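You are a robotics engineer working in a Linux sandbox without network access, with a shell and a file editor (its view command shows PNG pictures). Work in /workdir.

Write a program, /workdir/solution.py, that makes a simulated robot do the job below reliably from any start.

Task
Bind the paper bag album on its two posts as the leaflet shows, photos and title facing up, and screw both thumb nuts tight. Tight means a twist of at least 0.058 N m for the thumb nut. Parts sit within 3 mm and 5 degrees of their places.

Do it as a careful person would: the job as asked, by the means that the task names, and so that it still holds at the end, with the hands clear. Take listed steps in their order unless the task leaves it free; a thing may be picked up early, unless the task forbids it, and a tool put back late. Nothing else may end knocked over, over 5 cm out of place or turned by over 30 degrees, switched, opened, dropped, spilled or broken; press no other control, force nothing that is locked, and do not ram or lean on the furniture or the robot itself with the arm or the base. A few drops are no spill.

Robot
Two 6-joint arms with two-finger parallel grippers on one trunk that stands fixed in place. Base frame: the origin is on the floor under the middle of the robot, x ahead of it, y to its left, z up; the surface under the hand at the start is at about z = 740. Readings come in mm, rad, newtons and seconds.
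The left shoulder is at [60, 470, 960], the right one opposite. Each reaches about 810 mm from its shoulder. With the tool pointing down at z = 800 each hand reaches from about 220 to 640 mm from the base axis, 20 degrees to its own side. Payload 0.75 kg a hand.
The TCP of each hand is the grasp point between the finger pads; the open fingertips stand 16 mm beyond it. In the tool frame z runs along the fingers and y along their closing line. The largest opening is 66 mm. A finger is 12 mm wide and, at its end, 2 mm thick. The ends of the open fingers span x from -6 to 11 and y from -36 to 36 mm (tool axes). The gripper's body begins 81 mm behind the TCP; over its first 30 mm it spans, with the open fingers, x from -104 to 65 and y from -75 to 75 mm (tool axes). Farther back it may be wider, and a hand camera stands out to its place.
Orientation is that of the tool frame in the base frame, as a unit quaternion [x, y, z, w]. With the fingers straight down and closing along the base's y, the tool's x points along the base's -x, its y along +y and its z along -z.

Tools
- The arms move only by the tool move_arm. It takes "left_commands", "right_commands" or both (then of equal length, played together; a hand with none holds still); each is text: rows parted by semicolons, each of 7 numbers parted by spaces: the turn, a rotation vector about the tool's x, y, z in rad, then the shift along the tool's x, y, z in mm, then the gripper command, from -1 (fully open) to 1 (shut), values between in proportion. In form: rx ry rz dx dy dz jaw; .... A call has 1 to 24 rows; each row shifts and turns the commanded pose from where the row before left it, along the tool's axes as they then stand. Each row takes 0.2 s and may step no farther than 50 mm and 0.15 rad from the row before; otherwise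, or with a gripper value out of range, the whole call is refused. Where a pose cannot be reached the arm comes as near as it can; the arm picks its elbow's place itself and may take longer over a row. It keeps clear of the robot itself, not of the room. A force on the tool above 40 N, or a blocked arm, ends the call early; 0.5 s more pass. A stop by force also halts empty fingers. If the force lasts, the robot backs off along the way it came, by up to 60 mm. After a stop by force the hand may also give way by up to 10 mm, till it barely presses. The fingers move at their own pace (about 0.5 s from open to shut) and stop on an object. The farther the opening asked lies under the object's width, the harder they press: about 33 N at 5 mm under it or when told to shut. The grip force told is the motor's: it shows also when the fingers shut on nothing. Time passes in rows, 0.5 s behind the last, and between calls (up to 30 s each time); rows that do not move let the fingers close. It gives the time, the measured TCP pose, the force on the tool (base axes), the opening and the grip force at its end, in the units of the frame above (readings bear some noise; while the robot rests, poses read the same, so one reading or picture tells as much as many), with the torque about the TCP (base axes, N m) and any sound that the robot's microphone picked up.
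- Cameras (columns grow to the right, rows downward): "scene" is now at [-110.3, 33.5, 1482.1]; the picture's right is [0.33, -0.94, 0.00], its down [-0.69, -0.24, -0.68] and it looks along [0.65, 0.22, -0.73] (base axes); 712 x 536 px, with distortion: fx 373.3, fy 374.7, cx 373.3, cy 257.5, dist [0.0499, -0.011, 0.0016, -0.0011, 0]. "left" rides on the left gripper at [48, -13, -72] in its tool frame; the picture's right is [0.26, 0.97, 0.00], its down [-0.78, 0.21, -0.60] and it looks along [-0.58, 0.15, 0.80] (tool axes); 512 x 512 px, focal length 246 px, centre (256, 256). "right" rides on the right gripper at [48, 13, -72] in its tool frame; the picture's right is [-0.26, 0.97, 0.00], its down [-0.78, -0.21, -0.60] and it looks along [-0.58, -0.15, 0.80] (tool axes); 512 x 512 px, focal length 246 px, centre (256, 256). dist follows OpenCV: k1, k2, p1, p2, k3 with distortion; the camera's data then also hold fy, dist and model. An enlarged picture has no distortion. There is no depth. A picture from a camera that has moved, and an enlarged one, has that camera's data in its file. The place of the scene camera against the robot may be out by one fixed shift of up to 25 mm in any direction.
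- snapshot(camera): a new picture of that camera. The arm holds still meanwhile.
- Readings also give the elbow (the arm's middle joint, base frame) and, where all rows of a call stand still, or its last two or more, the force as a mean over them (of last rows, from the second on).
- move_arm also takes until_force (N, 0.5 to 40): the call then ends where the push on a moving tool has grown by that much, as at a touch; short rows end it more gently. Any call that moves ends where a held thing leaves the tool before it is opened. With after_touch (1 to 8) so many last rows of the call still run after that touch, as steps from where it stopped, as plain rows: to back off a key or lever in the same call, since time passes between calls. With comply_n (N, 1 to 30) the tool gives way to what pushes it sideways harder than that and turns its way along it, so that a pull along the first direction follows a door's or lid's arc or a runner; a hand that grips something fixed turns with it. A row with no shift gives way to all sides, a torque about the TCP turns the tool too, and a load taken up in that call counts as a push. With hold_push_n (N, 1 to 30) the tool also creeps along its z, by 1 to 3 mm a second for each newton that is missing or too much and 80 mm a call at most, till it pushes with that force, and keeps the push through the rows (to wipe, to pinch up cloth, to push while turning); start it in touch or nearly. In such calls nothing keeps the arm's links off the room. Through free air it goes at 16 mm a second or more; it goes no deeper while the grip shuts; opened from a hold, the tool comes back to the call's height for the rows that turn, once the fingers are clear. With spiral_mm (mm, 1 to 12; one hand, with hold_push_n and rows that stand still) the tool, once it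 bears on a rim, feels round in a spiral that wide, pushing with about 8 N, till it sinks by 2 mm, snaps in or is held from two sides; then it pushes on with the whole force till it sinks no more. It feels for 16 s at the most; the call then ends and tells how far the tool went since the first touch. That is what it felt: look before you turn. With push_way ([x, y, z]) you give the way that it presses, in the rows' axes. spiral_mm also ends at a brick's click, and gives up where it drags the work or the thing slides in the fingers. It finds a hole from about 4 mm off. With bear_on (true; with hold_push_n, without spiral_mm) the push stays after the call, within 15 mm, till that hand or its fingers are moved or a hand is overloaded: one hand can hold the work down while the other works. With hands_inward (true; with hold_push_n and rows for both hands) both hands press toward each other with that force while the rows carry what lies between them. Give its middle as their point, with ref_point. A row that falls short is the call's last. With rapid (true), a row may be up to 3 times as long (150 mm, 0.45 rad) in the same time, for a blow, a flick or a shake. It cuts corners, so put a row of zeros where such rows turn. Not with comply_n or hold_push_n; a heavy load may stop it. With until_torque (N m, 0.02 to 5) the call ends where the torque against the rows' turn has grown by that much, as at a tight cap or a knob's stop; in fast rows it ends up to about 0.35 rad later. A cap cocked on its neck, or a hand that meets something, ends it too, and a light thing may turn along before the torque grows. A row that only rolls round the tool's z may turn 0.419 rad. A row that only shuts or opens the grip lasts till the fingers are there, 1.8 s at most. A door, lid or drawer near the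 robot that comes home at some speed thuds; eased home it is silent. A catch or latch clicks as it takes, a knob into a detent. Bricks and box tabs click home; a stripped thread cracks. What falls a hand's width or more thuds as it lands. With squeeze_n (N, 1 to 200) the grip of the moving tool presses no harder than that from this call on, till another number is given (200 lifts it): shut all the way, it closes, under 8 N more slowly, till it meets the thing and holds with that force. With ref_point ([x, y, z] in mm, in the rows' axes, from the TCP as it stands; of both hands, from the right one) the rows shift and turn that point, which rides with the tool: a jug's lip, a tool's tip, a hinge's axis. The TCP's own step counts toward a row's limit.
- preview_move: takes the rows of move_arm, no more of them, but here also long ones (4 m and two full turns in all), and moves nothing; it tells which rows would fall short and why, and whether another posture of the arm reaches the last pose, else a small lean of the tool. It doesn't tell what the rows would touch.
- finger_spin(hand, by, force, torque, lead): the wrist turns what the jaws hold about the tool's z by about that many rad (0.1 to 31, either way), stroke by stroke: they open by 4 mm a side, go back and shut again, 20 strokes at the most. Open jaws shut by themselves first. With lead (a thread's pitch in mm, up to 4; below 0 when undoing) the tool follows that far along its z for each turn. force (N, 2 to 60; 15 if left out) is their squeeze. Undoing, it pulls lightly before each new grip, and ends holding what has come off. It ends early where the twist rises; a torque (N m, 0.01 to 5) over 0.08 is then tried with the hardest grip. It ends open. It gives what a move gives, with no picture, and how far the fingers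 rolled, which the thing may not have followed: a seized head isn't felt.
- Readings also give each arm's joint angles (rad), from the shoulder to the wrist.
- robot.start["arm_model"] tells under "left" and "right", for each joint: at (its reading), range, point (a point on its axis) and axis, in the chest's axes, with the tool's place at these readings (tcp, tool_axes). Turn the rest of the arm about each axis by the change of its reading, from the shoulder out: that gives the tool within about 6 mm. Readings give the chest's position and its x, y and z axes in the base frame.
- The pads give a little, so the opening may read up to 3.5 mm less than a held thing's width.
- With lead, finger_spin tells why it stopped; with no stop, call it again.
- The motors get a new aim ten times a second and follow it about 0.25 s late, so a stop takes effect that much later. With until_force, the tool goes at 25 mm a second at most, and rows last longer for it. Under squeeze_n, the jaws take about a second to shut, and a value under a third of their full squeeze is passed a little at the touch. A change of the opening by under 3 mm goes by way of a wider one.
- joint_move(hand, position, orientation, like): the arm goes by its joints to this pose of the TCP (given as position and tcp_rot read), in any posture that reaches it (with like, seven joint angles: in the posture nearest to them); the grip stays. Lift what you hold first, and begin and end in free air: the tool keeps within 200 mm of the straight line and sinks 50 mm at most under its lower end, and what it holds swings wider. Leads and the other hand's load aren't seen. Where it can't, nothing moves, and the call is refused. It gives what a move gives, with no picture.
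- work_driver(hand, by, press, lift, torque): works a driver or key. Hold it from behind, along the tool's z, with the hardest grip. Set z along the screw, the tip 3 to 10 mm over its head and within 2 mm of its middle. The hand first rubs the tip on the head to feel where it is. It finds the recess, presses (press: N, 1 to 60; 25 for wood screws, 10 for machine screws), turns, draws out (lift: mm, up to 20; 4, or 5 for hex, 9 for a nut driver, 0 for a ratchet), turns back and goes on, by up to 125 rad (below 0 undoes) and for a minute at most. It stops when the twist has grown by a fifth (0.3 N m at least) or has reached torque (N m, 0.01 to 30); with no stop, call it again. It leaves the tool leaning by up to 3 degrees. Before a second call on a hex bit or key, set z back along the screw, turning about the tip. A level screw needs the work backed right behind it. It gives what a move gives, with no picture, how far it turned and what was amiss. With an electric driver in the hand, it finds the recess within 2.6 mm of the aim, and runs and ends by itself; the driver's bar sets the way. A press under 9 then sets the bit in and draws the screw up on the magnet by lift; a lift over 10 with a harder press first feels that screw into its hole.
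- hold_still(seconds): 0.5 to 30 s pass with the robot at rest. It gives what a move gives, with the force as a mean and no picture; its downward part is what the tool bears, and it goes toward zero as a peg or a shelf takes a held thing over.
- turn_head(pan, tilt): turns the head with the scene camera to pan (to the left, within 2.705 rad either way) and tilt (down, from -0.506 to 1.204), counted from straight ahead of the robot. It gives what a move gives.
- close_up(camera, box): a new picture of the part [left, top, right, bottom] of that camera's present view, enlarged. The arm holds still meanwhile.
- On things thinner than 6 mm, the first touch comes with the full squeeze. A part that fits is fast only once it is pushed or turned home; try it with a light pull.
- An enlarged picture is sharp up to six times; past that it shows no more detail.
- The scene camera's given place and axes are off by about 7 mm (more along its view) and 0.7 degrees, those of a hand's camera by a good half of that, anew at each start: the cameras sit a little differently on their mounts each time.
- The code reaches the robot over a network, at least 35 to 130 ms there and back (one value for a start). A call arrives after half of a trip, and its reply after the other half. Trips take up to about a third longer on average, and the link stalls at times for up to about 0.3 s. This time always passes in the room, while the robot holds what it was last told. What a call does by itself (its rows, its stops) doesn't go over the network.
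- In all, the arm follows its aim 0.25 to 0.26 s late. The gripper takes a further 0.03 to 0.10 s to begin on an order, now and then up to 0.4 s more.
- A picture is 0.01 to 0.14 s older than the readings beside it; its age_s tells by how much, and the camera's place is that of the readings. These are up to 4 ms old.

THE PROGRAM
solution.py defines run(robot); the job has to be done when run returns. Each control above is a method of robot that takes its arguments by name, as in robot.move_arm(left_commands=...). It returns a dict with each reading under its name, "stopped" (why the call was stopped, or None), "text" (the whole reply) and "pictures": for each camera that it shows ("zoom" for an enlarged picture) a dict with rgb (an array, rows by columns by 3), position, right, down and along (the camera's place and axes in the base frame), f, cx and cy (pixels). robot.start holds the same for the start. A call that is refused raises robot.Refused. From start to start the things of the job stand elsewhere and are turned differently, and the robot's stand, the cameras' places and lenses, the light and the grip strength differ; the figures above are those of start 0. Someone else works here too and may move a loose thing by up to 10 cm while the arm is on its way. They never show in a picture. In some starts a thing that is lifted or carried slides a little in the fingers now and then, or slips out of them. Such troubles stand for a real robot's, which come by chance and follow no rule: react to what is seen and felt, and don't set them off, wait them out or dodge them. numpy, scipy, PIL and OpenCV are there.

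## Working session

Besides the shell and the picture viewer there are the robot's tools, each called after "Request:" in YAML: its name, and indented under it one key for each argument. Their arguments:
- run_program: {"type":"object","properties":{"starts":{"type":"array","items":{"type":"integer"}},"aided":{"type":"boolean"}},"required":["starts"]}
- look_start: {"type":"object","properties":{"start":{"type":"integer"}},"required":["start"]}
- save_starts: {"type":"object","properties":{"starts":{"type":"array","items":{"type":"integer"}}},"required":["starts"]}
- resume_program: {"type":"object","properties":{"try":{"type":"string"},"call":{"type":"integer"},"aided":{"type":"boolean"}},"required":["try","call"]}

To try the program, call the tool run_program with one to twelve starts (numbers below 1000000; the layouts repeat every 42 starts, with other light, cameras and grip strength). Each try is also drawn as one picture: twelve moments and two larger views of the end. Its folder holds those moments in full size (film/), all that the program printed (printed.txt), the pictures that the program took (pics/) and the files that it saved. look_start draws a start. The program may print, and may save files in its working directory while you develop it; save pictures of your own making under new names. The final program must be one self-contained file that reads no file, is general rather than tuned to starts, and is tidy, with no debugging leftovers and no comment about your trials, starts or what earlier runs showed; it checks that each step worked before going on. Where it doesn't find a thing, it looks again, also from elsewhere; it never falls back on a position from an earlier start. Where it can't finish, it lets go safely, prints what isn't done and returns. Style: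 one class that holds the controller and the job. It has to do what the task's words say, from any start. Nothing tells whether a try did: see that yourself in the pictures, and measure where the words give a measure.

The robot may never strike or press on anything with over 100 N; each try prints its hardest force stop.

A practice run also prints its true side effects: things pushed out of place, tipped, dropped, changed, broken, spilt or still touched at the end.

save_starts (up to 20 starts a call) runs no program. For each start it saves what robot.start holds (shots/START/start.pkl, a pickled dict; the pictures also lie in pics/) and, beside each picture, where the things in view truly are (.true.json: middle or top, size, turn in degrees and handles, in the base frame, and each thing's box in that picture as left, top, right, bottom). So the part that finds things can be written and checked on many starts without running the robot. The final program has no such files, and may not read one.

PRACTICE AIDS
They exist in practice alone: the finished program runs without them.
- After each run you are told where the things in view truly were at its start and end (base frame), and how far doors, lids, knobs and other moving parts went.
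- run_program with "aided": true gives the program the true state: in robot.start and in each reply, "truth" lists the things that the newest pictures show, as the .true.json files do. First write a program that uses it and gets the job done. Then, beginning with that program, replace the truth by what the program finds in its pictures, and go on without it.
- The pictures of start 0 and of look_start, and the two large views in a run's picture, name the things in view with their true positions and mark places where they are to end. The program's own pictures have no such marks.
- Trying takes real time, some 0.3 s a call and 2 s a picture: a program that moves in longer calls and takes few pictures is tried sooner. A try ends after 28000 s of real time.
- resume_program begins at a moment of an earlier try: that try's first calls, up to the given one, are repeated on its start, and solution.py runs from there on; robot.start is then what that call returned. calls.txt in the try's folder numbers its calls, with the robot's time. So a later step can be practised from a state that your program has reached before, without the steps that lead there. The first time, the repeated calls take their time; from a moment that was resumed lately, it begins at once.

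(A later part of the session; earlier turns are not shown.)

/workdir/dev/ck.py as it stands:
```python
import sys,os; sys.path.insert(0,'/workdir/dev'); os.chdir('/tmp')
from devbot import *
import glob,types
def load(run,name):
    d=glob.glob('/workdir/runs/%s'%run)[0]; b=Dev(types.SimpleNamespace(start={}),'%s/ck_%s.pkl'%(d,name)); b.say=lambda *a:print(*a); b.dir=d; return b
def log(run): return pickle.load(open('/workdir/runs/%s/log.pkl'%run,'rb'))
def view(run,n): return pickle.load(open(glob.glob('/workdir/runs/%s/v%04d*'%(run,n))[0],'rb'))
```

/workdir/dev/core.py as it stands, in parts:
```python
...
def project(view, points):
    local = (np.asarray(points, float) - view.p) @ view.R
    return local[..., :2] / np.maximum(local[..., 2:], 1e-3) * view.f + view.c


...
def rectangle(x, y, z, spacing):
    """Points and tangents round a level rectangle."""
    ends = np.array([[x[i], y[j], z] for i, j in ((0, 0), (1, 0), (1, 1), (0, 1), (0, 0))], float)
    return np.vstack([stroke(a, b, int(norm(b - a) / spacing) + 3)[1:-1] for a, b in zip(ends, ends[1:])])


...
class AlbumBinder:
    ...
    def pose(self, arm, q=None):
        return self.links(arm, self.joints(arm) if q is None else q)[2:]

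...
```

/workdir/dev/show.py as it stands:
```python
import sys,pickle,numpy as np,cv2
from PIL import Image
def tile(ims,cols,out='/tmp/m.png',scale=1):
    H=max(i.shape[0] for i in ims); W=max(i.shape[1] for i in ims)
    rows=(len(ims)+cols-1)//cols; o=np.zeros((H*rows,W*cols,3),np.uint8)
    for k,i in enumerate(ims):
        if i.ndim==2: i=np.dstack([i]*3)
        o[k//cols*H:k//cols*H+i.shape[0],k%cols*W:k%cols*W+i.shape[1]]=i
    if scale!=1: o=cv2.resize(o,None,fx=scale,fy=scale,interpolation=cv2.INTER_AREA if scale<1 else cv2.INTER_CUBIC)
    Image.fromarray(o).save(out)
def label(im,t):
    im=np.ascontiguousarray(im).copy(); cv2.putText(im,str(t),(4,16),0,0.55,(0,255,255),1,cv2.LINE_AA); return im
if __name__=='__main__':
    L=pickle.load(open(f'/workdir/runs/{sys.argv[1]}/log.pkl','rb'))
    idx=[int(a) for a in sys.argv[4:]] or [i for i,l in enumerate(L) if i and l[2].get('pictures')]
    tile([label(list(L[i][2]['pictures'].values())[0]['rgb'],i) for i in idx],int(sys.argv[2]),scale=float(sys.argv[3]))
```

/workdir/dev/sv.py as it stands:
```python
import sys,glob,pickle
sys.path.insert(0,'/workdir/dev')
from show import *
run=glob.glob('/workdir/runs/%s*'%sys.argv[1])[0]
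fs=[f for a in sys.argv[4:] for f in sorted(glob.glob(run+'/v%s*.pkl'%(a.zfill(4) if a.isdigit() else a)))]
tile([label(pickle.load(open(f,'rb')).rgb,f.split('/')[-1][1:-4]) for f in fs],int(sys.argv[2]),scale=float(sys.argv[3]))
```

View /tmp/m.png

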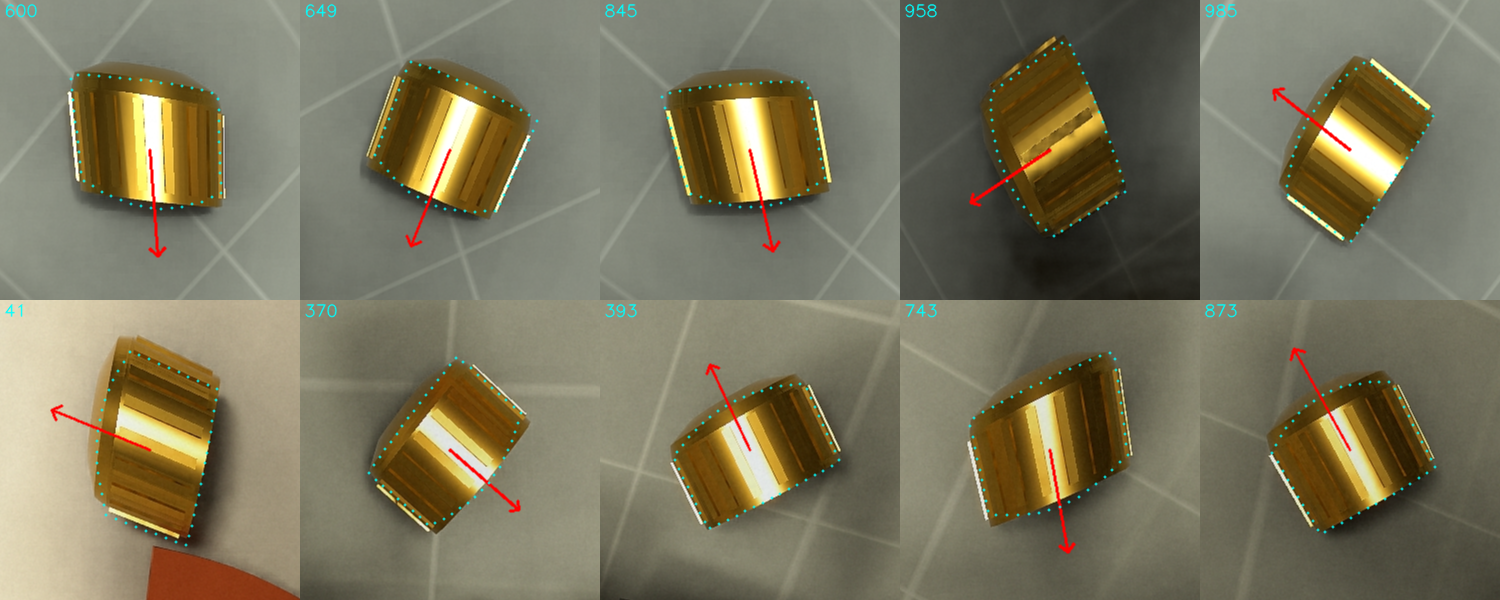

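```bash
cd /workdir; cat > /tmp/t2.py <<'E'
import sys; sys.path.insert(0,'/workdir/dev')
from ck import *
run,ck,idx,a,z=sys.argv[1],sys.argv[2],int(sys.argv[3]),int(sys.argv[4]),int(sys.argv[5]); side=sys.argv[6]
b=load(run,ck); L=log(run); arm=getattr(b,side); k=int(side=='right'); tr=None
mid=np.r_[b.posts[idx,:2],GRIPPED]
for n,c,kw,r,st in L:
    if a<=n<=z and side+'_position' in r:
        b.now=r; arm.state=st[k][1]; p,R=b.pose(arm)
        rows=kw.get(side+'_commands','').split(';')
        print(n,c[:5],len(rows),rows[-1].split(' ')[-1][:5],kw.get('squeeze_n',''),p+R@PAD-mid,'yaw %.0f'%np.degrees(np.arctan2(R[1,1],R[0,1])),'w',r[side+'_grip_width'],r[side+'_gripper_force'],'F',r[side+'_ft_force'],'T',r[side+'_ft_torque'],'tw %.2f'%(r[side+'_ft_torque']@R[:,2]/R[2,2]),'t',r['t'])
E
python3 /tmp/t2.py 033_start64 fasten1 0 1000 1018 left; python3 /tmp/t2.py 033_start64 fasten1 0 1038 1049 left;  python3 /tmp/t2.py 033_start47 fasten1 0 1136 1145 left;python3 /tmp/t2.py 033_start47 bind_sheet4 1 760 790 left
```

```text
1000 move_ 20 1.000  [ 0.48 -0.02 -1.39] yaw 5 w 16.7 7.5 F [-14.1, 9.9, 2.6] T [-0.04, -0.08, 0.09] tw 0.06 t 1729.9
1001 move_ 1 0.181  [ 0.2   0.11 -1.64] yaw 5 w 26.7 0.0 F [2.9, -1.5, 1.2] T [0.12, 0.06, -0.04] tw -0.02 t 1731.6
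1002 move_ 16 0.181  [-0.19  0.05  4.58] yaw 95 w 26.7 0.2 F [-10.5, 11.9, -0.7] T [-0.22, -0.09, -0.1] tw -0.02 t 1735.4
1003 move_ 1 0.181  [ 0.51 -0.27  3.28] yaw 94 w 26.7 0.0 F [-10.3, 11.1, -0.7] T [-0.09, -0.14, -0.07] tw -0.03 t 1736.2
1004 move_ 1 0.181  [-1.32  1.61  2.84] yaw 94 w 26.7 0.1 F [-8.2, 6.9, -1.5] T [-0.1, -0.16, -0.05] tw -0.01 t 1737.0
1005 move_ 1 1.000 6 [-0.83  0.75  6.62] yaw 94 w 16.6 5.7 F [2.0, -2.0, 1.1] T [0.21, 0.09, 0.04] tw -0.04 t 1738.7
1006 move_ 20 1.000  [ 0.61 -3.4   2.36] yaw 5 w 16.7 5.9 F [-11.6, 6.7, 3.7] T [-0.09, -0.2, 0.06] tw -0.01 t 1743.3
1007 move_ 1 0.181  [ 0.41 -0.92 -2.86] yaw 4 w 26.7 0.1 F [-8.8, 4.5, 1.7] T [-0.02, 0.02, 0.04] tw 0.05 t 1744.4
1008 move_ 16 0.181  [-0.58 -0.53  4.76] yaw 95 w 26.7 0.0 F [-7.5, 7.6, -0.3] T [-0.02, 0.03, -0.01] tw -0.00 t 1748.2
1009 move_ 1 0.181  [-0.45  3.24 -0.33] yaw 94 w 26.7 0.2 F [-10.0, 10.1, -0.7] T [-0.09, -0.12, -0.02] tw 0.02 t 1749.0
1010 move_ 1 1.000 6 [-0.92  1.41 -0.19] yaw 95 w 16.8 6.7 F [-9.3, 7.7, -0.1] T [-0.19, -0.19, -0.11] tw -0.04 t 1750.6
1011 move_ 20 1.000  [ 0.28 -0.82 -1.96] yaw 5 w 16.8 6.3 F [-13.4, 9.2, 2.3] T [-0.1, -0.19, 0.07] tw 0.00 t 1755.4
1012 move_ 1 0.181  [ 0.89 -0.77 -2.66] yaw 5 w 26.8 0.0 F [-13.6, 7.9, 1.2] T [-0.12, -0.12, 0.07] tw 0.03 t 1756.4
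1013 move_ 16 0.181  [0.11 0.32 3.84] yaw 95 w 26.8 0.0 F [-10.5, 11.5, -1.1] T [-0.15, -0.08, -0.08] tw -0.02 t 1760.2
1014 move_ 1 0.181  [-1.45  1.99  3.93] yaw 95 w 26.8 0.1 F [-7.1, 7.1, -2.4] T [-0.14, -0.15, -0.04] tw 0.02 t 1761.1
1015 move_ 1 0.181  [0.76 0.09 4.3 ] yaw 95 w 26.8 0.0 F [-10.5, 11.5, -1.5] T [-0.12, -0.1, -0.05] tw -0.00 t 1761.9
1016 move_ 1 0.181  [-0.63  1.79  5.37] yaw 95 w 26.8 0.1 F [-7.0, 7.2, -1.8] T [-0.12, -0.18, -0.01] tw 0.04 t 1762.7
1017 move_ 1 1.000 6 [-1.4  -0.    7.89] yaw 94 w 12.4 7.0 F [-2.3, 0.5, 3.6] T [-0.04, -0.02, -0.01] tw 0.00 t 1765.0
1038 move_ 1 0.181  [-0.15  1.4   5.19] yaw 95 w 26.8 0.0 F [-7.5, 8.7, -2.1] T [-0.12, -0.17, -0.06] tw -0.01 t 1799.8
1039 move_ 1 0.181  [1.53 0.39 2.03] yaw 94 w 26.8 0.1 F [-10.6, 11.1, -1.8] T [-0.1, -0.17, -0.03] tw 0.01 t 1800.6
1040 move_ 1 0.181  [-0.06  2.03  2.53] yaw 94 w 26.8 0.1 F [-9.0, 8.8, -2.5] T [-0.14, -0.2, -0.05] tw 0.01 t 1801.4
1041 move_ 1 1.000 6 [-0.39  1.06  3.24] yaw 94 w 16.7 7.7 F [-5.4, 4.8, -0.5] T [0.02, -0.13, 0.0] tw 0.00 t 1803.1
1042 move_ 20 1.000  [ 0.53 -2.51  1.42] yaw 5 w 16.7 8.1 F [-14.2, 8.4, 3.9] T [-0.03, -0.16, 0.07] tw 0.01 t 1807.7
1043 move_ 1 0.181  [ 0.99 -1.14 -2.52] yaw 5 w 26.6 0.0 F [-12.6, 7.7, 0.9] T [-0.16, -0.12, 0.05] tw 0.01 t 1808.6
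1044 move_ 16 0.181  [1.32 0.06 5.32] yaw 95 w 26.7 0.2 F [-11.0, 10.9, -1.4] T [-0.18, -0.08, -0.07] tw -0.00 t 1812.4
1045 move_ 1 0.181  [0.22 1.19 7.18] yaw 95 w 26.7 0.0 F [-7.8, 8.7, -0.9] T [-0.14, -0.16, -0.04] tw 0.02 t 1813.2
1046 move_ 1 0.181  [1.56 0.15 2.43] yaw 95 w 26.7 0.1 F [-10.9, 11.5, -0.8] T [-0.14, -0.16, -0.07] tw -0.01 t 1814.0
1047 move_ 1 0.181  [0.84 0.91 4.58] yaw 95 w 26.7 0.0 F [-9.4, 10.2, -2.3] T [-0.11, -0.19, -0.06] tw -0.01 t 1814.8
1048 move_ 1 1.000 6 [1.1  0.04 9.21] yaw 94 w 11.3 4.1 F [-7.1, 5.7, 2.6] T [-0.06, 0.08, -0.03] tw -0.01 t 1816.9
1136 move_ 21 0.181  [-1.9  2.7 23.5] yaw 90 w 27.3 0.0 F [0.9, -0.5, 2.0] T [0.11, 0.18, 0.18] tw 0.10 t 2150.1
1138 move_ 3 0.181  [ 1.03  4.67 17.66] yaw 90 w 27.3 0.1 F [9.2, -11.0, -1.9] T [0.16, 0.18, 0.12] tw 0.00 t 2151.5
1139 move_ 1 0.181  [ 1.39  0.38 18.36] yaw 90 w 27.3 0.0 F [-7.8, 9.7, -0.4] T [-0.14, -0.13, -0.13] tw -0.03 t 2152.3
1140 move_ 4 0.181  [-0.3   3.17 -1.98] yaw 90 w 27.1 0.0 F [-0.6, -0.5, 4.8] T [0.12, 0.18, 0.09] tw 0.00 t 2153.7
1141 move_ 1 0.181  [ 3.81 -2.97 12.42] yaw 90 w 27.3 0.0 F [-5.2, 7.5, -0.7] T [-0.09, -0.12, -0.13] tw -0.06 t 2154.6
1142 move_ 1 0.181  [ 0.47  2.52 -1.98] yaw 91 w 27.7 0.8 F [1.7, -3.6, 5.2] T [-0.21, -0.02, -0.06] tw 0.09 t 2155.4
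1143 move_ 1 0.181  [ 3.86 -2.65 12.94] yaw 91 w 27.3 0.0 F [-5.7, 7.7, 0.3] T [-0.07, -0.13, -0.09] tw -0.04 t 2156.2
1144 move_ 1 1.000 6 [ 4.71 -3.51 16.27] yaw 91 w 0.0 9.7 F [-4.4, 7.0, -0.4] T [-0.1, -0.03, -0.09] tw -0.02 t 2158.4
760 move_ 14 0.181  [0.92 0.45 4.36] yaw 76 w 27.5 0.1 F [-8.4, 9.6, 0.9] T [-0.19, -0.07, -0.1] tw 0.06 t 1474.0
761 move_ 1 0.181  [1.01 2.73 0.48] yaw 76 w 27.5 0.1 F [-7.3, 7.1, 1.5] T [-0.14, -0.11, -0.11] tw -0.00 t 1474.8
762 move_ 1 0.181  [1.96 0.2  3.93] yaw 76 w 27.5 0.1 F [-9.0, 9.9, 0.6] T [-0.16, -0.12, -0.13] tw -0.01 t 1475.8
763 move_ 1 0.181  [1.79 0.31 6.31] yaw 76 w 27.5 0.0 F [-4.9, 6.2, -1.9] T [-0.12, -0.11, -0.11] tw -0.02 t 1476.6
764 move_ 1 1.000 6 [1.16 0.31 6.2 ] yaw 77 w 16.6 5.7 F [-3.5, 3.9, -0.5] T [-0.13, -0.18, -0.14] tw -0.06 t 1478.2
765 move_ 1 1.000  [ 3.22  0.19 -3.16] yaw 75 w 17.0 6.4 F [2.2, -4.4, 11.6] T [0.11, 0.11, 0.07] tw -0.01 t 1479.0
766 move_ 3 1.000 200 [ 3.4  -0.15 -3.1 ] yaw 75 w 16.4 20.6 F [1.8, -5.0, 12.1] T [0.29, 0.17, 0.16] tw -0.08 t 1480.2
767 move_ 8 1.000  [ 1.37 -0.06 -2.76] yaw 61 w 17.0 20.4 F [8.4, -10.0, -0.2] T [0.21, 0.09, 0.31] tw 0.17 t 1482.4
768 move_ 12 1.000  [ 2.22 -1.21 -2.63] yaw 45 w 17.4 21.1 F [-10.2, 6.5, 5.4] T [0.01, -0.22, 0.13] tw -0.03 t 1485.5
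769 move_ 10 1.000  [ 1.86 -2.57 -2.1 ] yaw 31 w 16.6 20.7 F [-6.4, 3.4, 3.2] T [-0.02, -0.28, 0.12] tw -0.11 t 1488.2
770 move_ 1 0.181  [ 1.88 -2.77 -1.8 ] yaw 31 w 27.5 0.0 F [-0.6, 1.7, -0.2] T [-0.03, -0.03, 0.05] tw 0.04 t 1489.6
771 move_ 14 0.181  [1.25 0.87 3.83] yaw 76 w 27.5 0.1 F [-7.8, 8.8, 0.3] T [-0.15, -0.03, -0.1] tw 0.03 t 1493.2
772 move_ 1 0.181  [-0.62  1.64  0.26] yaw 76 w 27.5 0.1 F [-7.3, 8.2, 0.9] T [-0.2, -0.07, -0.07] tw 0.10 t 1494.1
773 move_ 1 1.000 6 [-1.56  0.85 -0.26] yaw 76 w 16.8 6.0 F [0.7, 0.3, 2.7] T [0.14, 0.17, 0.11] tw 0.02 t 1495.7
774 move_ 1 1.000  [ 1.84 -0.52 -3.16] yaw 76 w 17.2 6.5 F [-2.6, -1.5, 11.9] T [0.22, 0.16, 0.1] tw -0.07 t 1496.5
775 move_ 3 1.000 200 [ 2.5  -0.66 -3.5 ] yaw 76 w 16.6 18.8 F [-4.0, -0.1, 13.4] T [0.24, 0.19, 0.15] tw -0.04 t 1497.7
776 move_ 8 1.000  [ 1.48 -0.4  -2.64] yaw 61 w 17.0 20.1 F [8.5, -9.7, -1.1] T [0.26, 0.07, 0.26] tw 0.07 t 1500.0
777 move_ 12 1.000  [ 2.16 -1.23 -2.51] yaw 46 w 17.4 19.9 F [-7.4, 4.6, 5.0] T [0.02, -0.21, 0.1] tw -0.06 t 1503.0
778 move_ 10 1.000  [ 1.79 -2.73 -2.15] yaw 31 w 16.6 18.4 F [-6.9, 3.7, 3.4] T [-0.04, -0.23, 0.14] tw -0.03 t 1505.6
779 move_ 1 0.181  [ 1.88 -2.78 -1.87] yaw 31 w 26.5 0.0 F [3.0, -1.8, 0.1] T [-0.01, 0.01, -0.02] tw -0.01 t 1507.5
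780 move_ 14 0.181  [0.69 1.46 3.9 ] yaw 76 w 26.5 0.0 F [-7.6, 8.5, 0.7] T [-0.18, -0.02, -0.08] tw 0.08 t 1511.1
781 move_ 1 0.181  [0.67 0.36 3.71] yaw 76 w 26.5 0.2 F [-7.4, 8.8, 1.7] T [-0.16, -0.08, -0.09] tw 0.04 t 1511.9
782 move_ 1 0.181  [-0.07  2.26 -0.13] yaw 76 w 26.5 0.0 F [-7.3, 7.1, 0.7] T [-0.13, -0.13, -0.1] tw -0.01 t 1512.7
783 move_ 1 0.181  [0.54 0.47 2.97] yaw 77 w 26.5 0.2 F [-8.6, 9.2, 1.4] T [-0.15, -0.06, -0.08] tw 0.05 t 1513.5
784 move_ 1 1.000 6 [0.11 0.33 2.86] yaw 77 w 17.0 5.1 F [-5.2, 5.9, 2.6] T [0.11, 0.07, 0.03] tw -0.06 t 1515.0
785 move_ 1 1.000  [ 1.31 -0.16 -1.37] yaw 76 w 17.2 5.1 F [7.1, -10.0, 0.8] T [0.12, 0.1, 0.11] tw 0.02 t 1515.8
786 move_ 3 1.000 200 [ 1.5   0.31 -1.39] yaw 75 w 16.6 18.4 F [2.8, -2.8, -1.2] T [-0.16, -0.2, -0.18] tw -0.08 t 1517.0
787 move_ 8 1.000  [ 1.78 -0.72 -1.4 ] yaw 61 w 17.0 19.5 F [8.7, -9.7, -0.4] T [0.27, 0.08, 0.24] tw 0.05 t 1519.2
788 move_ 12 1.000  [ 1.92 -1.2  -2.47] yaw 46 w 17.4 20.9 F [1.5, -1.3, 6.2] T [0.25, 0.15, -0.01] tw -0.08 t 1522.2
789 move_ 10 1.000  [ 1.56 -2.15 -2.27] yaw 31 w 16.6 18.4 F [-7.3, 3.1, 4.7] T [-0.03, -0.3, 0.14] tw -0.10 t 1525.0
790 move_ 1 0.181  [ 2.27 -2.04 -1.82] yaw 31 w 26.5 0.0 F [-0.9, 2.0, -0.7] T [-0.09, 0.01, 0.1] tw 0.15 t 1526.4
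```

```bash
cd /workdir; cat > /tmp/t3.py <<'E'
import sys; sys.path.insert(0,'/workdir/dev')
from ck import *
for s in (58,59,51,75,47,64,82):
    L=log('033_start%d'%s); out=[]; 
    for i,(n,c,kw,r,st) in enumerate(L):
        if kw.get('squeeze_n')==200 and i>0 and n>280 and L[i-2][2].get('squeeze_n')==6:
            side='left' if 'left_commands' in kw else 'right'
            w=[L[i+j][3][side+'_grip_width'] for j in range(4) if i+j<len(L)]
            out.append('%d:%s'%(n,'/'.join('%d'%round((x-16)*10) for x in w)))
    print(s,' '.join(out))
L=log('033_start58')
for i,(n,c,kw,r,st) in enumerate(L):
    if kw.get('squeeze_n')==6 and n<520:
        side='left' if 'left_commands' in kw else 'right'
        print('%d:%s'%(n,'/'.join('%d'%round((L[i+j][3][side+'_grip_width']-16)*10) for j in (0,1))),end=' ')
E
python3 /tmp/t3.py; for s in 58 59 51 75; do grep -E "stroke|hard" runs/033_start$s/out.txt | awk '{printf "%s ",($2=="stroke")? "| "$3" "$4" "$7:$3}'; echo; done
```

```text
58 576:4/4/4/12 599:12/12/12/12 609:12/12/12/12 618:12/12/12/12 628:8/8/8/8 636:4/8/12/4 644:4/8/12/4 652:6/8/12/2 830:4/4/4/4 839:4/4/4/4 847:4/4/4/12 856:12/12/4/10 865:12/12/4/12
59 491:3/3/3/3 501:3/3/3/3 510:3/3/3/3 519:3/3/3/3 528:3/3/3/3 537:3/3/3/3 548:3/3/3/3 559:3/3/3/3 568:3/3/3/10 577:10/13/3/10 586:10/13/3/10 789:3/3/3/3 798:3/3/3/3 808:3/3/3/13 817:13/10/3/13 826:13/10/3/13
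51 471:11/14/6/9 479:11/14/6/9 487:11/16/6/9 725:5/5/5/14 734:14/12/5/14 743:14/12/5/14
75 558:10/13/3/3 566:7/13/0/0 574:7/10/0/0 786:13/13/13/13 796:3/3/7/13 805:13/3/7/13 814:13/3/7/13
47 588:6/6/6/6 597:14/14/12/4 606:6/10/14/4 615:6/10/14/6 626:6/10/14/6 637:6/10/14/6 648:6/10/14/6 657:6/10/14/6 668:6/10/14/6 678:6/10/14/6 687:4/10/14/6 696:4/10/14/6 707:6/10/14/6 716:6/10/14/6 725:6/10/14/6 736:6/10/14/6 747:6/10/14/6 755:6/10/14/6 766:4/10/14/6 775:6/10/14/6 786:6/10/14/6 797:6/10/14/6 805:6/10/14/6 813:6/10/14/8 842:4/12/14/8 851:6/10/14/8 861:6/10/14/6 870:6/10/14/8 881:6/10/14/6 890:6/10/14/8 901:6/10/14/6 911:6/10/14/8 921:6/10/14/6 932:6/10/14/6 941:6/10/14/8 952:6/10/14/6 963:6/10/14/8 973:6/10/14/6 984:6/10/14/6 993:6/10/14/8 1004:6/10/14/8 1015:6/10/14/6 1026:4/10/14/8 1037:6/10/14/8 1047:6/10/14/8 1057:6/10/14/8 1068:6/10/14/8 1078:6/10/14/8
64 689:4/4/2/4 698:5/12/1/-1 708:5/12/-1/-1 1128:12/12/12/12 1137:12/12/11/9 1147:7/3/12/9
82 546:10/10/3/10 554:10/10/3/10 562:10/10/3/10
416:16/6 420:8/8 424:8/8 428:8/8 432:8/8 436:8/8 440:8/8 444:8/8 448:8/8 452:8/8 458:8/8 463:8/8 468:8/8 475:8/8 482:8/6 487:8/8 492:6/8 497:8/8 504:6/8 511:8/8 518:6/8 | left 90 0.06 0.21 -0.01 0.05 0.04 0.11 0.06 0.29 0.21 0.22 | left 90 0.28 0.05 0.09 0.22 0.22 0.21 
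| right 90 -0.88] 0.06 0.04 0.06 0.04 0.10 0.10 0.05 0.08 0.22 0.23 0.26 | right 90 -0.94] 0.08 0.09 0.29 0.26 0.27 
| left 90 0.1 0.16 0.24 0.18 | left 90 0.03 0.20 0.23 0.17 
| left 45 -0.2 0.28 0.27 0.28 | left 90 0. 0.08 0.22 0.27 0.17 
```

```bash
cd /workdir; sed -n '/^167 STEP/,/^196/p' runs/033_start47/out.txt | cut -c1-170; ls runs/033_start47 | grep -E "v01[789]" | tr '\n' ' '; python3 dev/sv.py 033_start47 5 0.6 0182 0183 0184 0185 0186 0187 0188 0189 0190 0191 0192 0193 0194 0195;  sed -n '/holes fit/p' runs/033_start62/out.txt | cut -c1-150 | tail -14; cat runs/033_start{58,59,51,75,64,82,47,66}/out.txt | grep "holes fit" | awk '{print $4}' | sort -n | awk '{a[NR]=$1} END{print a[1],a[2],a[3],a[4],a[5],a[6],a[8],a[10],a[15],a[int(NR/2)],NR}'
```

```text
167 STEP bind_strip (2, 0) t 256.0 real 267
167   plan strip10 left 5.3 final [ 54.94 306.01 770.  ] tool [ 0.41  0.   -0.91] skew 0.00
170   jaws 23.0 -> 23.1 0.0 dt 1.3
172 look left True 4.2 [ 0.07  0.06 -0.61]
173   loose fit 0.78 share 0.88 [ 55.28 305.78 770.  ] moved [ 0.33 -0.23  0.  ] 0.0
174   settle 0.75 in 0
175   settle 0.70 in 0
177   jaws 0 -> 15.1 14.0 dt 1.2
180 look left True 4.0 [-0.19 -0.52  0.92]
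181   settle 0.94 in 1
182   holes fit 0.22 moved [ -0.02   0.21  -0.87  -1.02   4.67 -11.84] rel [ 0.39 -1.64  9.8  -0.59  2.94 -1.19]
183   holes fit 0.38 moved [ -0.01   0.09  -1.59  -1.87 -13.25 -10.13] rel [  0.4   -1.75   9.07  -1.45 -14.98   0.52]
186   settle 0.63 in 3
189   holes fit 0.47 moved [ 0.05 -0.14  0.11  0.04 -0.62  1.05] rel [-0.32  0.3  -2.75 -0.32 -0.51 -1.85]
191   jaws 24 -> 24.1 0.1 dt 1.5
194 look left True 1.2 [-0.07 -0.06 -0.03]
195   posts fit 0.50 [ 5.25 52.46 75.12 52.11]
195   uppermost strip
195 CHECK bind_strip2
195 STEP bind_sheet (3, 0) t 290.9 real 309
196   jaws 30 -> 29.8 0.0 dt 1.5
v0172_left.pkl v0173_leftz.pkl v0180_left.pkl v0182_leftz.pkl v0183_leftz.pkl v0189_leftz.pkl v0194_left.pkl v0195_leftz.pkl v0198_right.pkl 222   holes fit 0.35 moved [ 4.46 -0.48 -1.12  4.39 -3.7  -0.96] rel [ 3.29 -1.49  7.13  3.42 -4.63  7.22]
229   holes fit 0.34 moved [ 3.64 -0.08  0.26  3.38 -5.44  1.2 ] rel [ 6.2  -1.03 -2.96  6.14 -7.19 -2.35]
234   holes fit 0.27 moved [  0.89   3.6  -13.42   0.89   3.62 -15.27] rel [-0.57  4.07 -3.91 -0.37  3.8  -4.61]
235   holes fit 0.37 moved [  0.86   3.72 -13.7    0.86   3.7  -15.59] rel [-0.6   4.2  -4.19 -0.4   3.88 -4.93]
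244   holes fit 0.26 moved [-0.11  0.48 -2.59 -0.12  1.06 -2.91] rel [-5.73  6.68  2.42 -5.55  8.28  2.68]
245   holes fit 0.37 moved [  6.89 -12.12 -19.51   5.3  -27.92 -22.54] rel [  1.27  -5.92 -14.5   -0.13 -20.7  -16.96]
250   holes fit 0.19 moved [-1.3   3.52  5.89 -1.31 -1.23  6.49] rel [-14.88  13.46  20.14 -14.73  10.96  20.84]
251   holes fit 0.34 moved [ 29.82   8.12   9.09  27.84 -10.49  12.78] rel [16.24 18.06 23.34 14.42  1.7  27.13]
260   holes fit 0.19 moved [-0.49 -7.81 -4.82 -0.51 -6.47 -5.4 ] rel [-1.04 -7.69 -7.14 -0.86 -6.07 -7.61]
261   holes fit 0.42 moved [-15.4   -0.52  20.29 -16.38  10.69  18.62] rel [-15.94  -0.4   17.96 -16.72  11.09  16.41]
266   holes fit 0.27 moved [-1.47 -0.76  1.39 -1.81 -5.94  3.07] rel [ 10.13  -6.38  24.88   9.98 -12.93  27.72]
267   holes fit 0.43 moved [ 1.33  4.42 15.76  1.31  7.02 16.83] rel [12.94 -1.19 39.25 13.09  0.03 41.48]
276   holes fit 0.25 moved [-1.73 -6.21 -3.83 -1.74 -7.29 -4.04] rel [-2.45 -3.49 -1.77 -2.25 -4.29 -1.7 ]
277   holes fit 0.33 moved [ 34.58  -3.26  -7.51  32.83 -19.13  -9.34] rel [ 33.87  -0.54  -5.45  32.31 -16.13  -7.  ]
0.22 0.31 0.32 0.33 0.37 0.38 0.41 0.44 0.46 0.59 191
```

View /tmp/m.png

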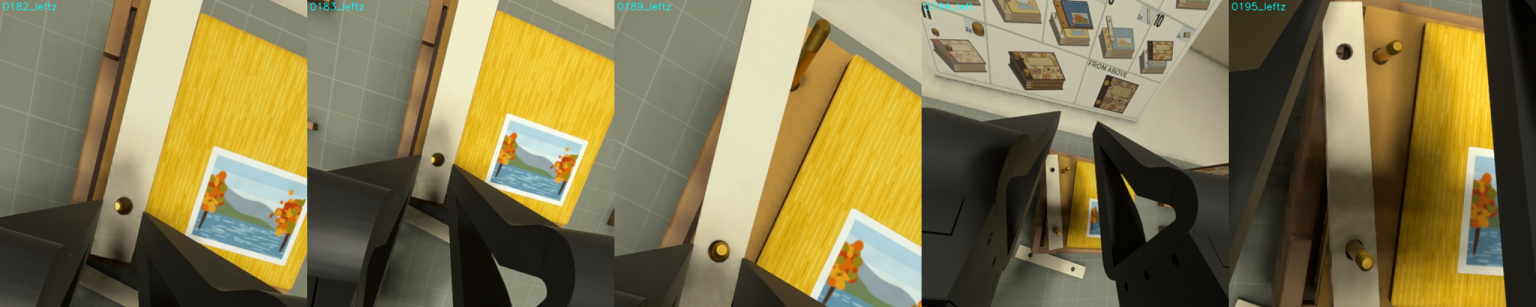

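```bash
cd /workdir; cat > /tmp/t4.py <<'E'
import sys; sys.path.insert(0,'/workdir/dev')
from ck import *
for s in (64,58,59,51,75,47,82,66):
    run='033_start%d'%s; b=load(run,'prepare'); L=log(run); out=[]
    for i,(n,c,kw,r,st) in enumerate(L):
        if kw.get('squeeze_n')==14:
            side='left' if 'left_commands' in kw else 'right'; arm=getattr(b,side); arm.state=st[int(side=='right')][1]; z=[]
            for j in (i-1,i):
                b.now=L[j][3]; p,R=b.pose(arm); z.append(min((p+R@[x,0,16])[2] for x in (0,7)))
            out.append('%d:%.1f/%.1f w%.1f%s'%(n,z[0]-758,z[1]-758,r[side+'_grip_width'],' LOST' if L[i+1][3]['stopped'] else ''))
    print(s,'  '.join(out))
L=log('033_start64')
for n,c,kw,r,st in L:
    if n in (130,131,132,209,210,355): print(n,r['text'][:60],r['left_grip_width'],r['left_gripper_force'],r['left_position'],len(kw.get('left_commands','').split(';')))
E
python3 /tmp/t4.py; cat runs/033_start64/printed.txt | head -20; cat dev/feas.py
```

```text
64 77:1.6/1.5 w15.4  130:1.7/1.5 w18.6 LOST  154:1.8/1.7 w15.2  209:1.2/1.4 w17.7 LOST  230:1.2/1.2 w15.1  278:2.8/1.7 w15.3  298:1.3/1.2 w15.2  352:1.7/2.0 w16.6  379:4.4/3.8 w16.6  403:3.5/3.0 w16.6  729:-14.7/-15.7 w16.6  756:3.9/3.6 w16.6  858:2.6/2.1 w17.6  882:3.6/1.5 w16.6
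58 55:10.3/12.1 w0.0  78:8.9/8.3 w15.6 LOST  102:9.3/7.8 w16.0 LOST  124:8.4/7.8 w16.0 LOST  148:5.3/5.1 w18.2  202:0.1/-0.2 w15.2  247:0.0/0.1 w15.2  294:0.0/0.0 w15.2  343:0.3/-0.0 w15.2  396:2.2/1.6 w17.0  671:1.8/1.7 w16.6
59 49:2.6/2.0 w16.6  106:0.0/-0.0 w15.4  156:10.6/10.3 w15.4  215:1.6/1.3 w15.4  268:10.5/7.8 w15.4  318:2.0/1.6 w17.6  606:3.5/3.2 w17.6
51 84:1.9/2.0 w15.3  148:1.3/1.4 w15.3  199:1.7/1.8 w15.3  247:1.9/2.1 w15.3  299:2.3/2.2 w17.2  507:2.1/1.9 w17.6  536:2.1/2.0 w17.6
75 78:1.5/1.3 w15.3  127:1.1/1.3 w15.3  180:1.7/1.7 w15.3  233:1.8/1.7 w15.3  286:2.7/2.5 w16.7  596:1.9/1.8 w17.7
47 83:2.2/2.1 w15.3  130:1.6/1.9 w15.3  177:11.8/11.5 w15.1  228:-0.1/-0.3 w15.3  247:2.0/2.0 w15.1  297:2.6/2.5 w16.6  1118:-17.1/-17.3 w17.2
82 85:11.9/12.2 w15.2  136:2.0/1.8 w15.2  189:2.2/2.4 w15.2  238:3.0/2.1 w15.2  290:2.3/2.3 w16.6  586:-15.0/-15.0 w17.0  612:2.3/2.3 w16.6  634:2.4/2.2 w16.6  657:3.5/2.2 w16.6  830:2.6/2.4 w16.6  858:3.0/2.1 w16.6  970:0.9/0.8 w16.6  995:2.8/2.8 w16.6
66 84:1.1/1.0 w15.3  131:0.7/0.7 w15.3  176:0.8/0.8 w15.3  227:1.5/1.2 w15.3  278:1.8/1.7 w17.6
130 t: 196.0
left_position: [375.9, 90.0, 773.1]
left_tcp_rot: [ 18.6 12.3 [375.9, 90.0, 773.1] 1
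131 t: 197.4
left_position: [376.3, 87.0, 795.6]
left_tcp_rot: [ 0.0 25.2 [376.3, 87.0, 795.6] 4
132 t: 198.2
left_position: [376.0, 86.2, 794.8]
left_tcp_rot: [ 0.0 25.3 [376.0, 86.2, 794.8] 1
209 t: 320.1
left_position: [445.2, -16.8, 770.6]
left_tcp_rot:  17.7 12.0 [445.2, -16.8, 770.6] 1
210 t: 321.4
left_position: [445.4, -17.2, 790.7]
left_tcp_rot:  0.0 12.8 [445.4, -17.2, 790.7] 4
355 t: 547.5
left_position: [538.7, 163.9, 883.4]
left_tcp_rot:  0.0 19.0 [538.7, 163.9, 883.4] 24
import sys,os,time; sys.path.insert(0,'/workdir/dev'); os.chdir('/tmp')
from mock import *
from devbot import *
ODD={22:(90,-90),25:(90,90),34:(90,90),5:(38,90)}
def world(n):
    b=mocked(Dev)(Mock(n)); b.aided_origin(); b.furnish(b.B); b.aided_survey()
    for t in b.loose.values():
        if t.kind=='nut' and n in ODD and abs(t.axes[2,2])<.95: t.axes=about(Z,D(ODD[n][1]))@about(Y,D(ODD[n][0]))
    if n in (10,16,24): b.loose['nutx']=changed(part('nut',[131,11,764.5] if n==10 else [129,15,764.5]),worth=2)
    return b
def tag(b,p,t,leg):
    return '%s%s%.0f/%d%s%s%s'%(t.kind[0],p.arm.name[0].upper(),min(p.cost,99),round(np.degrees(np.arctan2(-p.shut.axes[0,2],-p.shut.axes[2,2]))*-1),'k%.1f'%norm(turn_of(p.wide.axes.T@p.shut.axes)) if (p.wide.axes!=p.shut.axes).any() else '','' if p.final else '*','!%.1f'%b.caution if b.caution<1 else '')+(str(t.middle.astype(int))+str(round(np.degrees(np.arctan2(t.axes[1,0],t.axes[0,0])))) if p.cost>15 and not leg else '')
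if __name__=='__main__':
  for n in (map(int,sys.argv[1:]) if sys.argv[1:] else range(42)):
    t0=time.time(); b=world(n); out=[]
    for k in b.known('nut'):
        goal=part('nut',[75,52,853]); b.things['stack']=block((-18,98),(-64,64),846); late=b.plan_carry(k,goal,2).cost; del b.things['stack']
        if not np.isfinite(late):
            for b.caution in (1,.2,-.6):
                p=b.plan_carry(k,goal,2,False)
                if p.cost<99: break
            out.append('EARLY '+tag(b,p,b.loose[k],0)); b.caution=1
            if p.cost<99: b.loose[k]=p.placed
    for step,slot in enumerate((3,0,2,1,4,None)):
        if slot is not None: del b.things['sheet%d'%slot]; b.top=min(811+8*step,843); b.things['stack']=block((-18,98),(-64,64),b.top+3)
        kind='strip' if step<4 else 'nut'
        goal=part('strip',[40,52,846]) if step<4 else part('nut',[75 if step==4 else 5,52,853])
        names=[k for k,t in b.loose.items() if t.kind==kind]
        if not names: continue
        for leg in range(4):
            for halts,b.caution,lim in ((0,1,10),(2,1,999),(2,.2,999),(2,-.6,999)):
                P={k:b.plan_carry(k,goal,halts) for k in names}
                if min(p.cost for p in P.values())<lim: break
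            k=min(P,key=lambda k:P[k].cost); p=P[k]; t=b.loose.pop(k)
            out.append(tag(b,p,t,leg)); b.caution=1
            if p.final or p.cost>98: break
            b.loose[k]=p.placed
    print(n,b.B[:2].astype(int),*out,'%.0fs'%(time.time()-t0),flush=True)
```

```bash
cd /workdir; sed -n '/STEP free_nuts/,/STEP bind_sheet (0/p' runs/033_start58/out.txt | cut -c1-190 | grep -v "look \|jaws 2" | head -60; python3 dev/sv.py 033_start58 5 0.6 0050 0051 0052 0072 0073 0074 0097 0098 0143 0144
```

```text
32 STEP free_nuts (0,) t 46.5 real 48
36   survey s[-115, -121, 760] s[-52, 90, 760] s[-137, 205, 760] n[70, 119, 764] s[-49, 292, 760]
39   see_nut (array([ 70.5 , 119.18, 764.5 ]), array([0., 0., 1.]), np.float32(1.53))
44   see_nut (array([130.25,  13.34, 764.5 ]), array([0., 0., 1.]), np.float32(1.47))
44   plan nut10 left 25.9 [-130.   -10.   764.5] [130.25  13.34 764.5 ] tool [ 0.14 -0.39 -0.91] skew 0.38
49   loose fit 0.52 share 0.52 [129.47  14.74 764.5 ] moved [-0.77  1.4   0.  ] 0.0
50   settle 0.80 in 0
53   settle 1.50 in 2
55   jaws 0 -> 0.0 0.9 dt 1.8
57   MISSED
57   TRUTH page[55, -235, 819] y-180 t91; strip[-115, -121, 760] y77 t0; page[-119, -235, 819] y-180 t91; strip[-49, 292, 760] y27 t0; page[-3, -235, 819] y-180 t91; strip[-137, 205, 760] y2
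61   survey s[-115, -121, 760] s[-52, 90, 760] s[-137, 205, 760] n[71, 119, 764] s[-49, 292, 760]
67   see_nut (array([128.28,   9.56, 764.5 ]), array([0., 0., 1.]), np.float32(1.38))
67   plan nut16 left 22.5 [-130.   -10.   764.5] [128.28   9.56 764.5 ] tool [ 0.14 -0.39 -0.91] skew 0.38
72   loose fit 0.55 share 0.44 [129.39   9.04 764.5 ] moved [ 1.11 -0.52  0.  ] 0.0
73   settle 0.75 in 0
76   settle 1.35 in 2
78   jaws 0 -> 15.6 12.8 dt 1.6
79 STOP stopped in row 4 (left hand): the held thing left the tool; the commanded pose is now the measured one t: 125.7 | left_position: [601.1, 97.7, 802.7] | left_tcp_rot: [0.053, 0.973, -
80 TROUBLE RuntimeError('a part slipped out of the left hand') send:399 < follow:420 < glide:435 < take:1559 < carry:1592 < free_nuts:1624
81   TRUTH page[55, -235, 819] y-180 t92; strip[-115, -121, 760] y77 t0; page[-119, -235, 819] y-180 t92; strip[-49, 292, 760] y27 t0; page[-3, -235, 819] y-180 t92; strip[-137, 205, 760] y2
84 STEP free_nuts (1,) t 133.9 real 141
87   survey s[-115, -121, 760] s[-52, 90, 760] s[-137, 205, 760] n[71, 119, 764] s[-49, 292, 760]
92   see_nut (array([128.78,   7.34, 764.5 ]), array([0., 0., 1.]), np.float32(1.48))
92   plan nut22 left 23.3 [-130.   -10.   764.5] [128.78   7.34 764.5 ] tool [ 0.14 -0.39 -0.91] skew 0.38
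96   loose fit 0.56 share 0.44 [129.76   7.11 764.5 ] moved [ 0.97 -0.23  0.  ] 0.0
97   settle 0.14 in 0
100   settle 0.17 in 2
102   jaws 0 -> 16.0 13.2 dt 1.2
103 STOP stopped in row 4 (left hand): the held thing left the tool; the commanded pose is now the measured one t: 162.8 | left_position: [598.9, 97.8, 799.1] | left_tcp_rot: [0.052, 0.974, 
104 TROUBLE RuntimeError('a part slipped out of the left hand') send:399 < follow:420 < glide:435 < take:1559 < carry:1592 < free_nuts:1624
105   TRUTH page[55, -235, 819] y-180 t92; strip[-115, -121, 760] y77 t0; page[-119, -235, 819] y-180 t92; strip[-49, 292, 760] y27 t0; page[-3, -235, 819] y-180 t92; strip[-137, 205, 760] y
108 STEP free_nuts (2,) t 171.1 real 180
111   survey s[-115, -121, 760] s[-52, 90, 760] s[-137, 205, 760] n[71, 119, 764] s[-49, 292, 760]
116   see_nut (array([130.55,   5.95, 764.5 ]), array([0., 0., 1.]), np.float32(1.47))
116   plan nut28 left 28.3 [-130.   -10.   764.5] [130.55   5.95 764.5 ] tool [ 0.14 -0.39 -0.91] skew 0.38
120   loose fit 0.49 share 0.50 [131.41   5.95 764.5 ] moved [0.86 0.   0.  ] 0.0
121   settle 0.68 in 0
122   settle 0.45 in 0
124   jaws 0 -> 16.0 12.6 dt 1.6
125 STOP stopped in row 4 (left hand): the held thing left the tool; the commanded pose is now the measured one t: 198.6 | left_position: [602.0, 95.3, 799.7] | left_tcp_rot: [0.053, 0.973, 
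126 TROUBLE RuntimeError('a part slipped out of the left hand') send:399 < follow:420 < glide:435 < take:1559 < carry:1592 < free_nuts:1624
127   TRUTH page[55, -235, 819] y-180 t92; strip[-115, -121, 760] y77 t0; page[-119, -235, 819] y-180 t92; strip[-49, 292, 760] y27 t0; page[-3, -235, 819] y-180 t92; strip[-137, 205, 760] y
130 STEP free_nuts (3,) t 206.8 real 219
133   survey s[-115, -121, 760] s[-52, 90, 760] s[-137, 205, 760] n[71, 119, 764] s[-49, 292, 760]
138   see_nut (array([132.13,   4.42, 764.5 ]), array([0., 0., 1.]), np.float32(1.45))
138   plan nut34 left 30.0 [-130.   -10.   764.5] [132.13   4.42 764.5 ] tool [ 0.17 -0.44 -0.88] skew 0.38
142   loose fit 0.56 share 0.52 [132.83   3.79 764.5 ] moved [ 0.7  -0.63  0.  ] 0.0
143   settle 1.41 in 0
146   settle 2.90 in 2
148   jaws 0 -> 18.2 13.0 dt 1.3
161   survey s[-115, -121, 760] n[-134, -11, 764] s[-52, 90, 760] s[-137, 205, 760] n[71, 119, 764] s[-49, 292, 760]
164   see_nut (array([-132.75,  -10.7 ,  764.5 ]), array([0., 0., 1.]), np.float32(1.49))
164 CHECK free_nuts
164 STEP bind_sheet (0, 0) t 260.7 real 280
```

View /tmp/m.png

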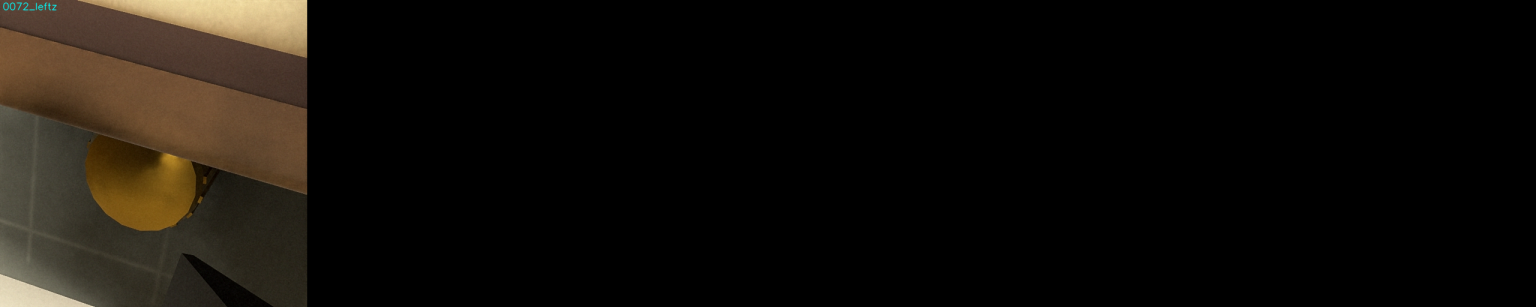

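```bash
cd /workdir; cat > /tmp/t5.py <<'E'
import sys; sys.path.insert(0,'/workdir/dev')
from ck import *
from show import *
ims=[]
for run,ns in (('033_start66',(46,50,51,52)),('033_start58',(43,48,66))):
    for n in ns:
        try: v=view(run,n)
        except Exception: continue
        if v.arm is None or v.f>300: continue
        im=cv2.resize(v.rgb,None,fx=1.5,fy=1.5)
        for z,col in ((803,(0,255,255)),(811,(255,0,0)),(758,(0,255,0))):
            for x in project(v,rectangle(*NEST,z,10)[:,0]): cv2.circle(im,tuple(((x+.5)*1.5).round().astype(int)),1,col,-1)
        ims.append(label(im,str(n)))
print(len(ims))
tile(ims[:4],2,scale=1)
E
python3 /tmp/t5.py; ls runs/033_start66 | grep -E "v00[3-5]" | tr '\n' ' '
```

```text
4
v0030_leftz.pkl v0031_left.pkl v0033_left.pkl v0035_left.pkl v0037_scene.pkl v0038_scene.pkl v0039_scene.pkl v0041_left.pkl v0042_leftz.pkl v0044_left.pkl v0046_left.pkl v0047_leftz.pkl v0049_left.pkl v0050_leftz.pkl v0053_right.pkl 
```

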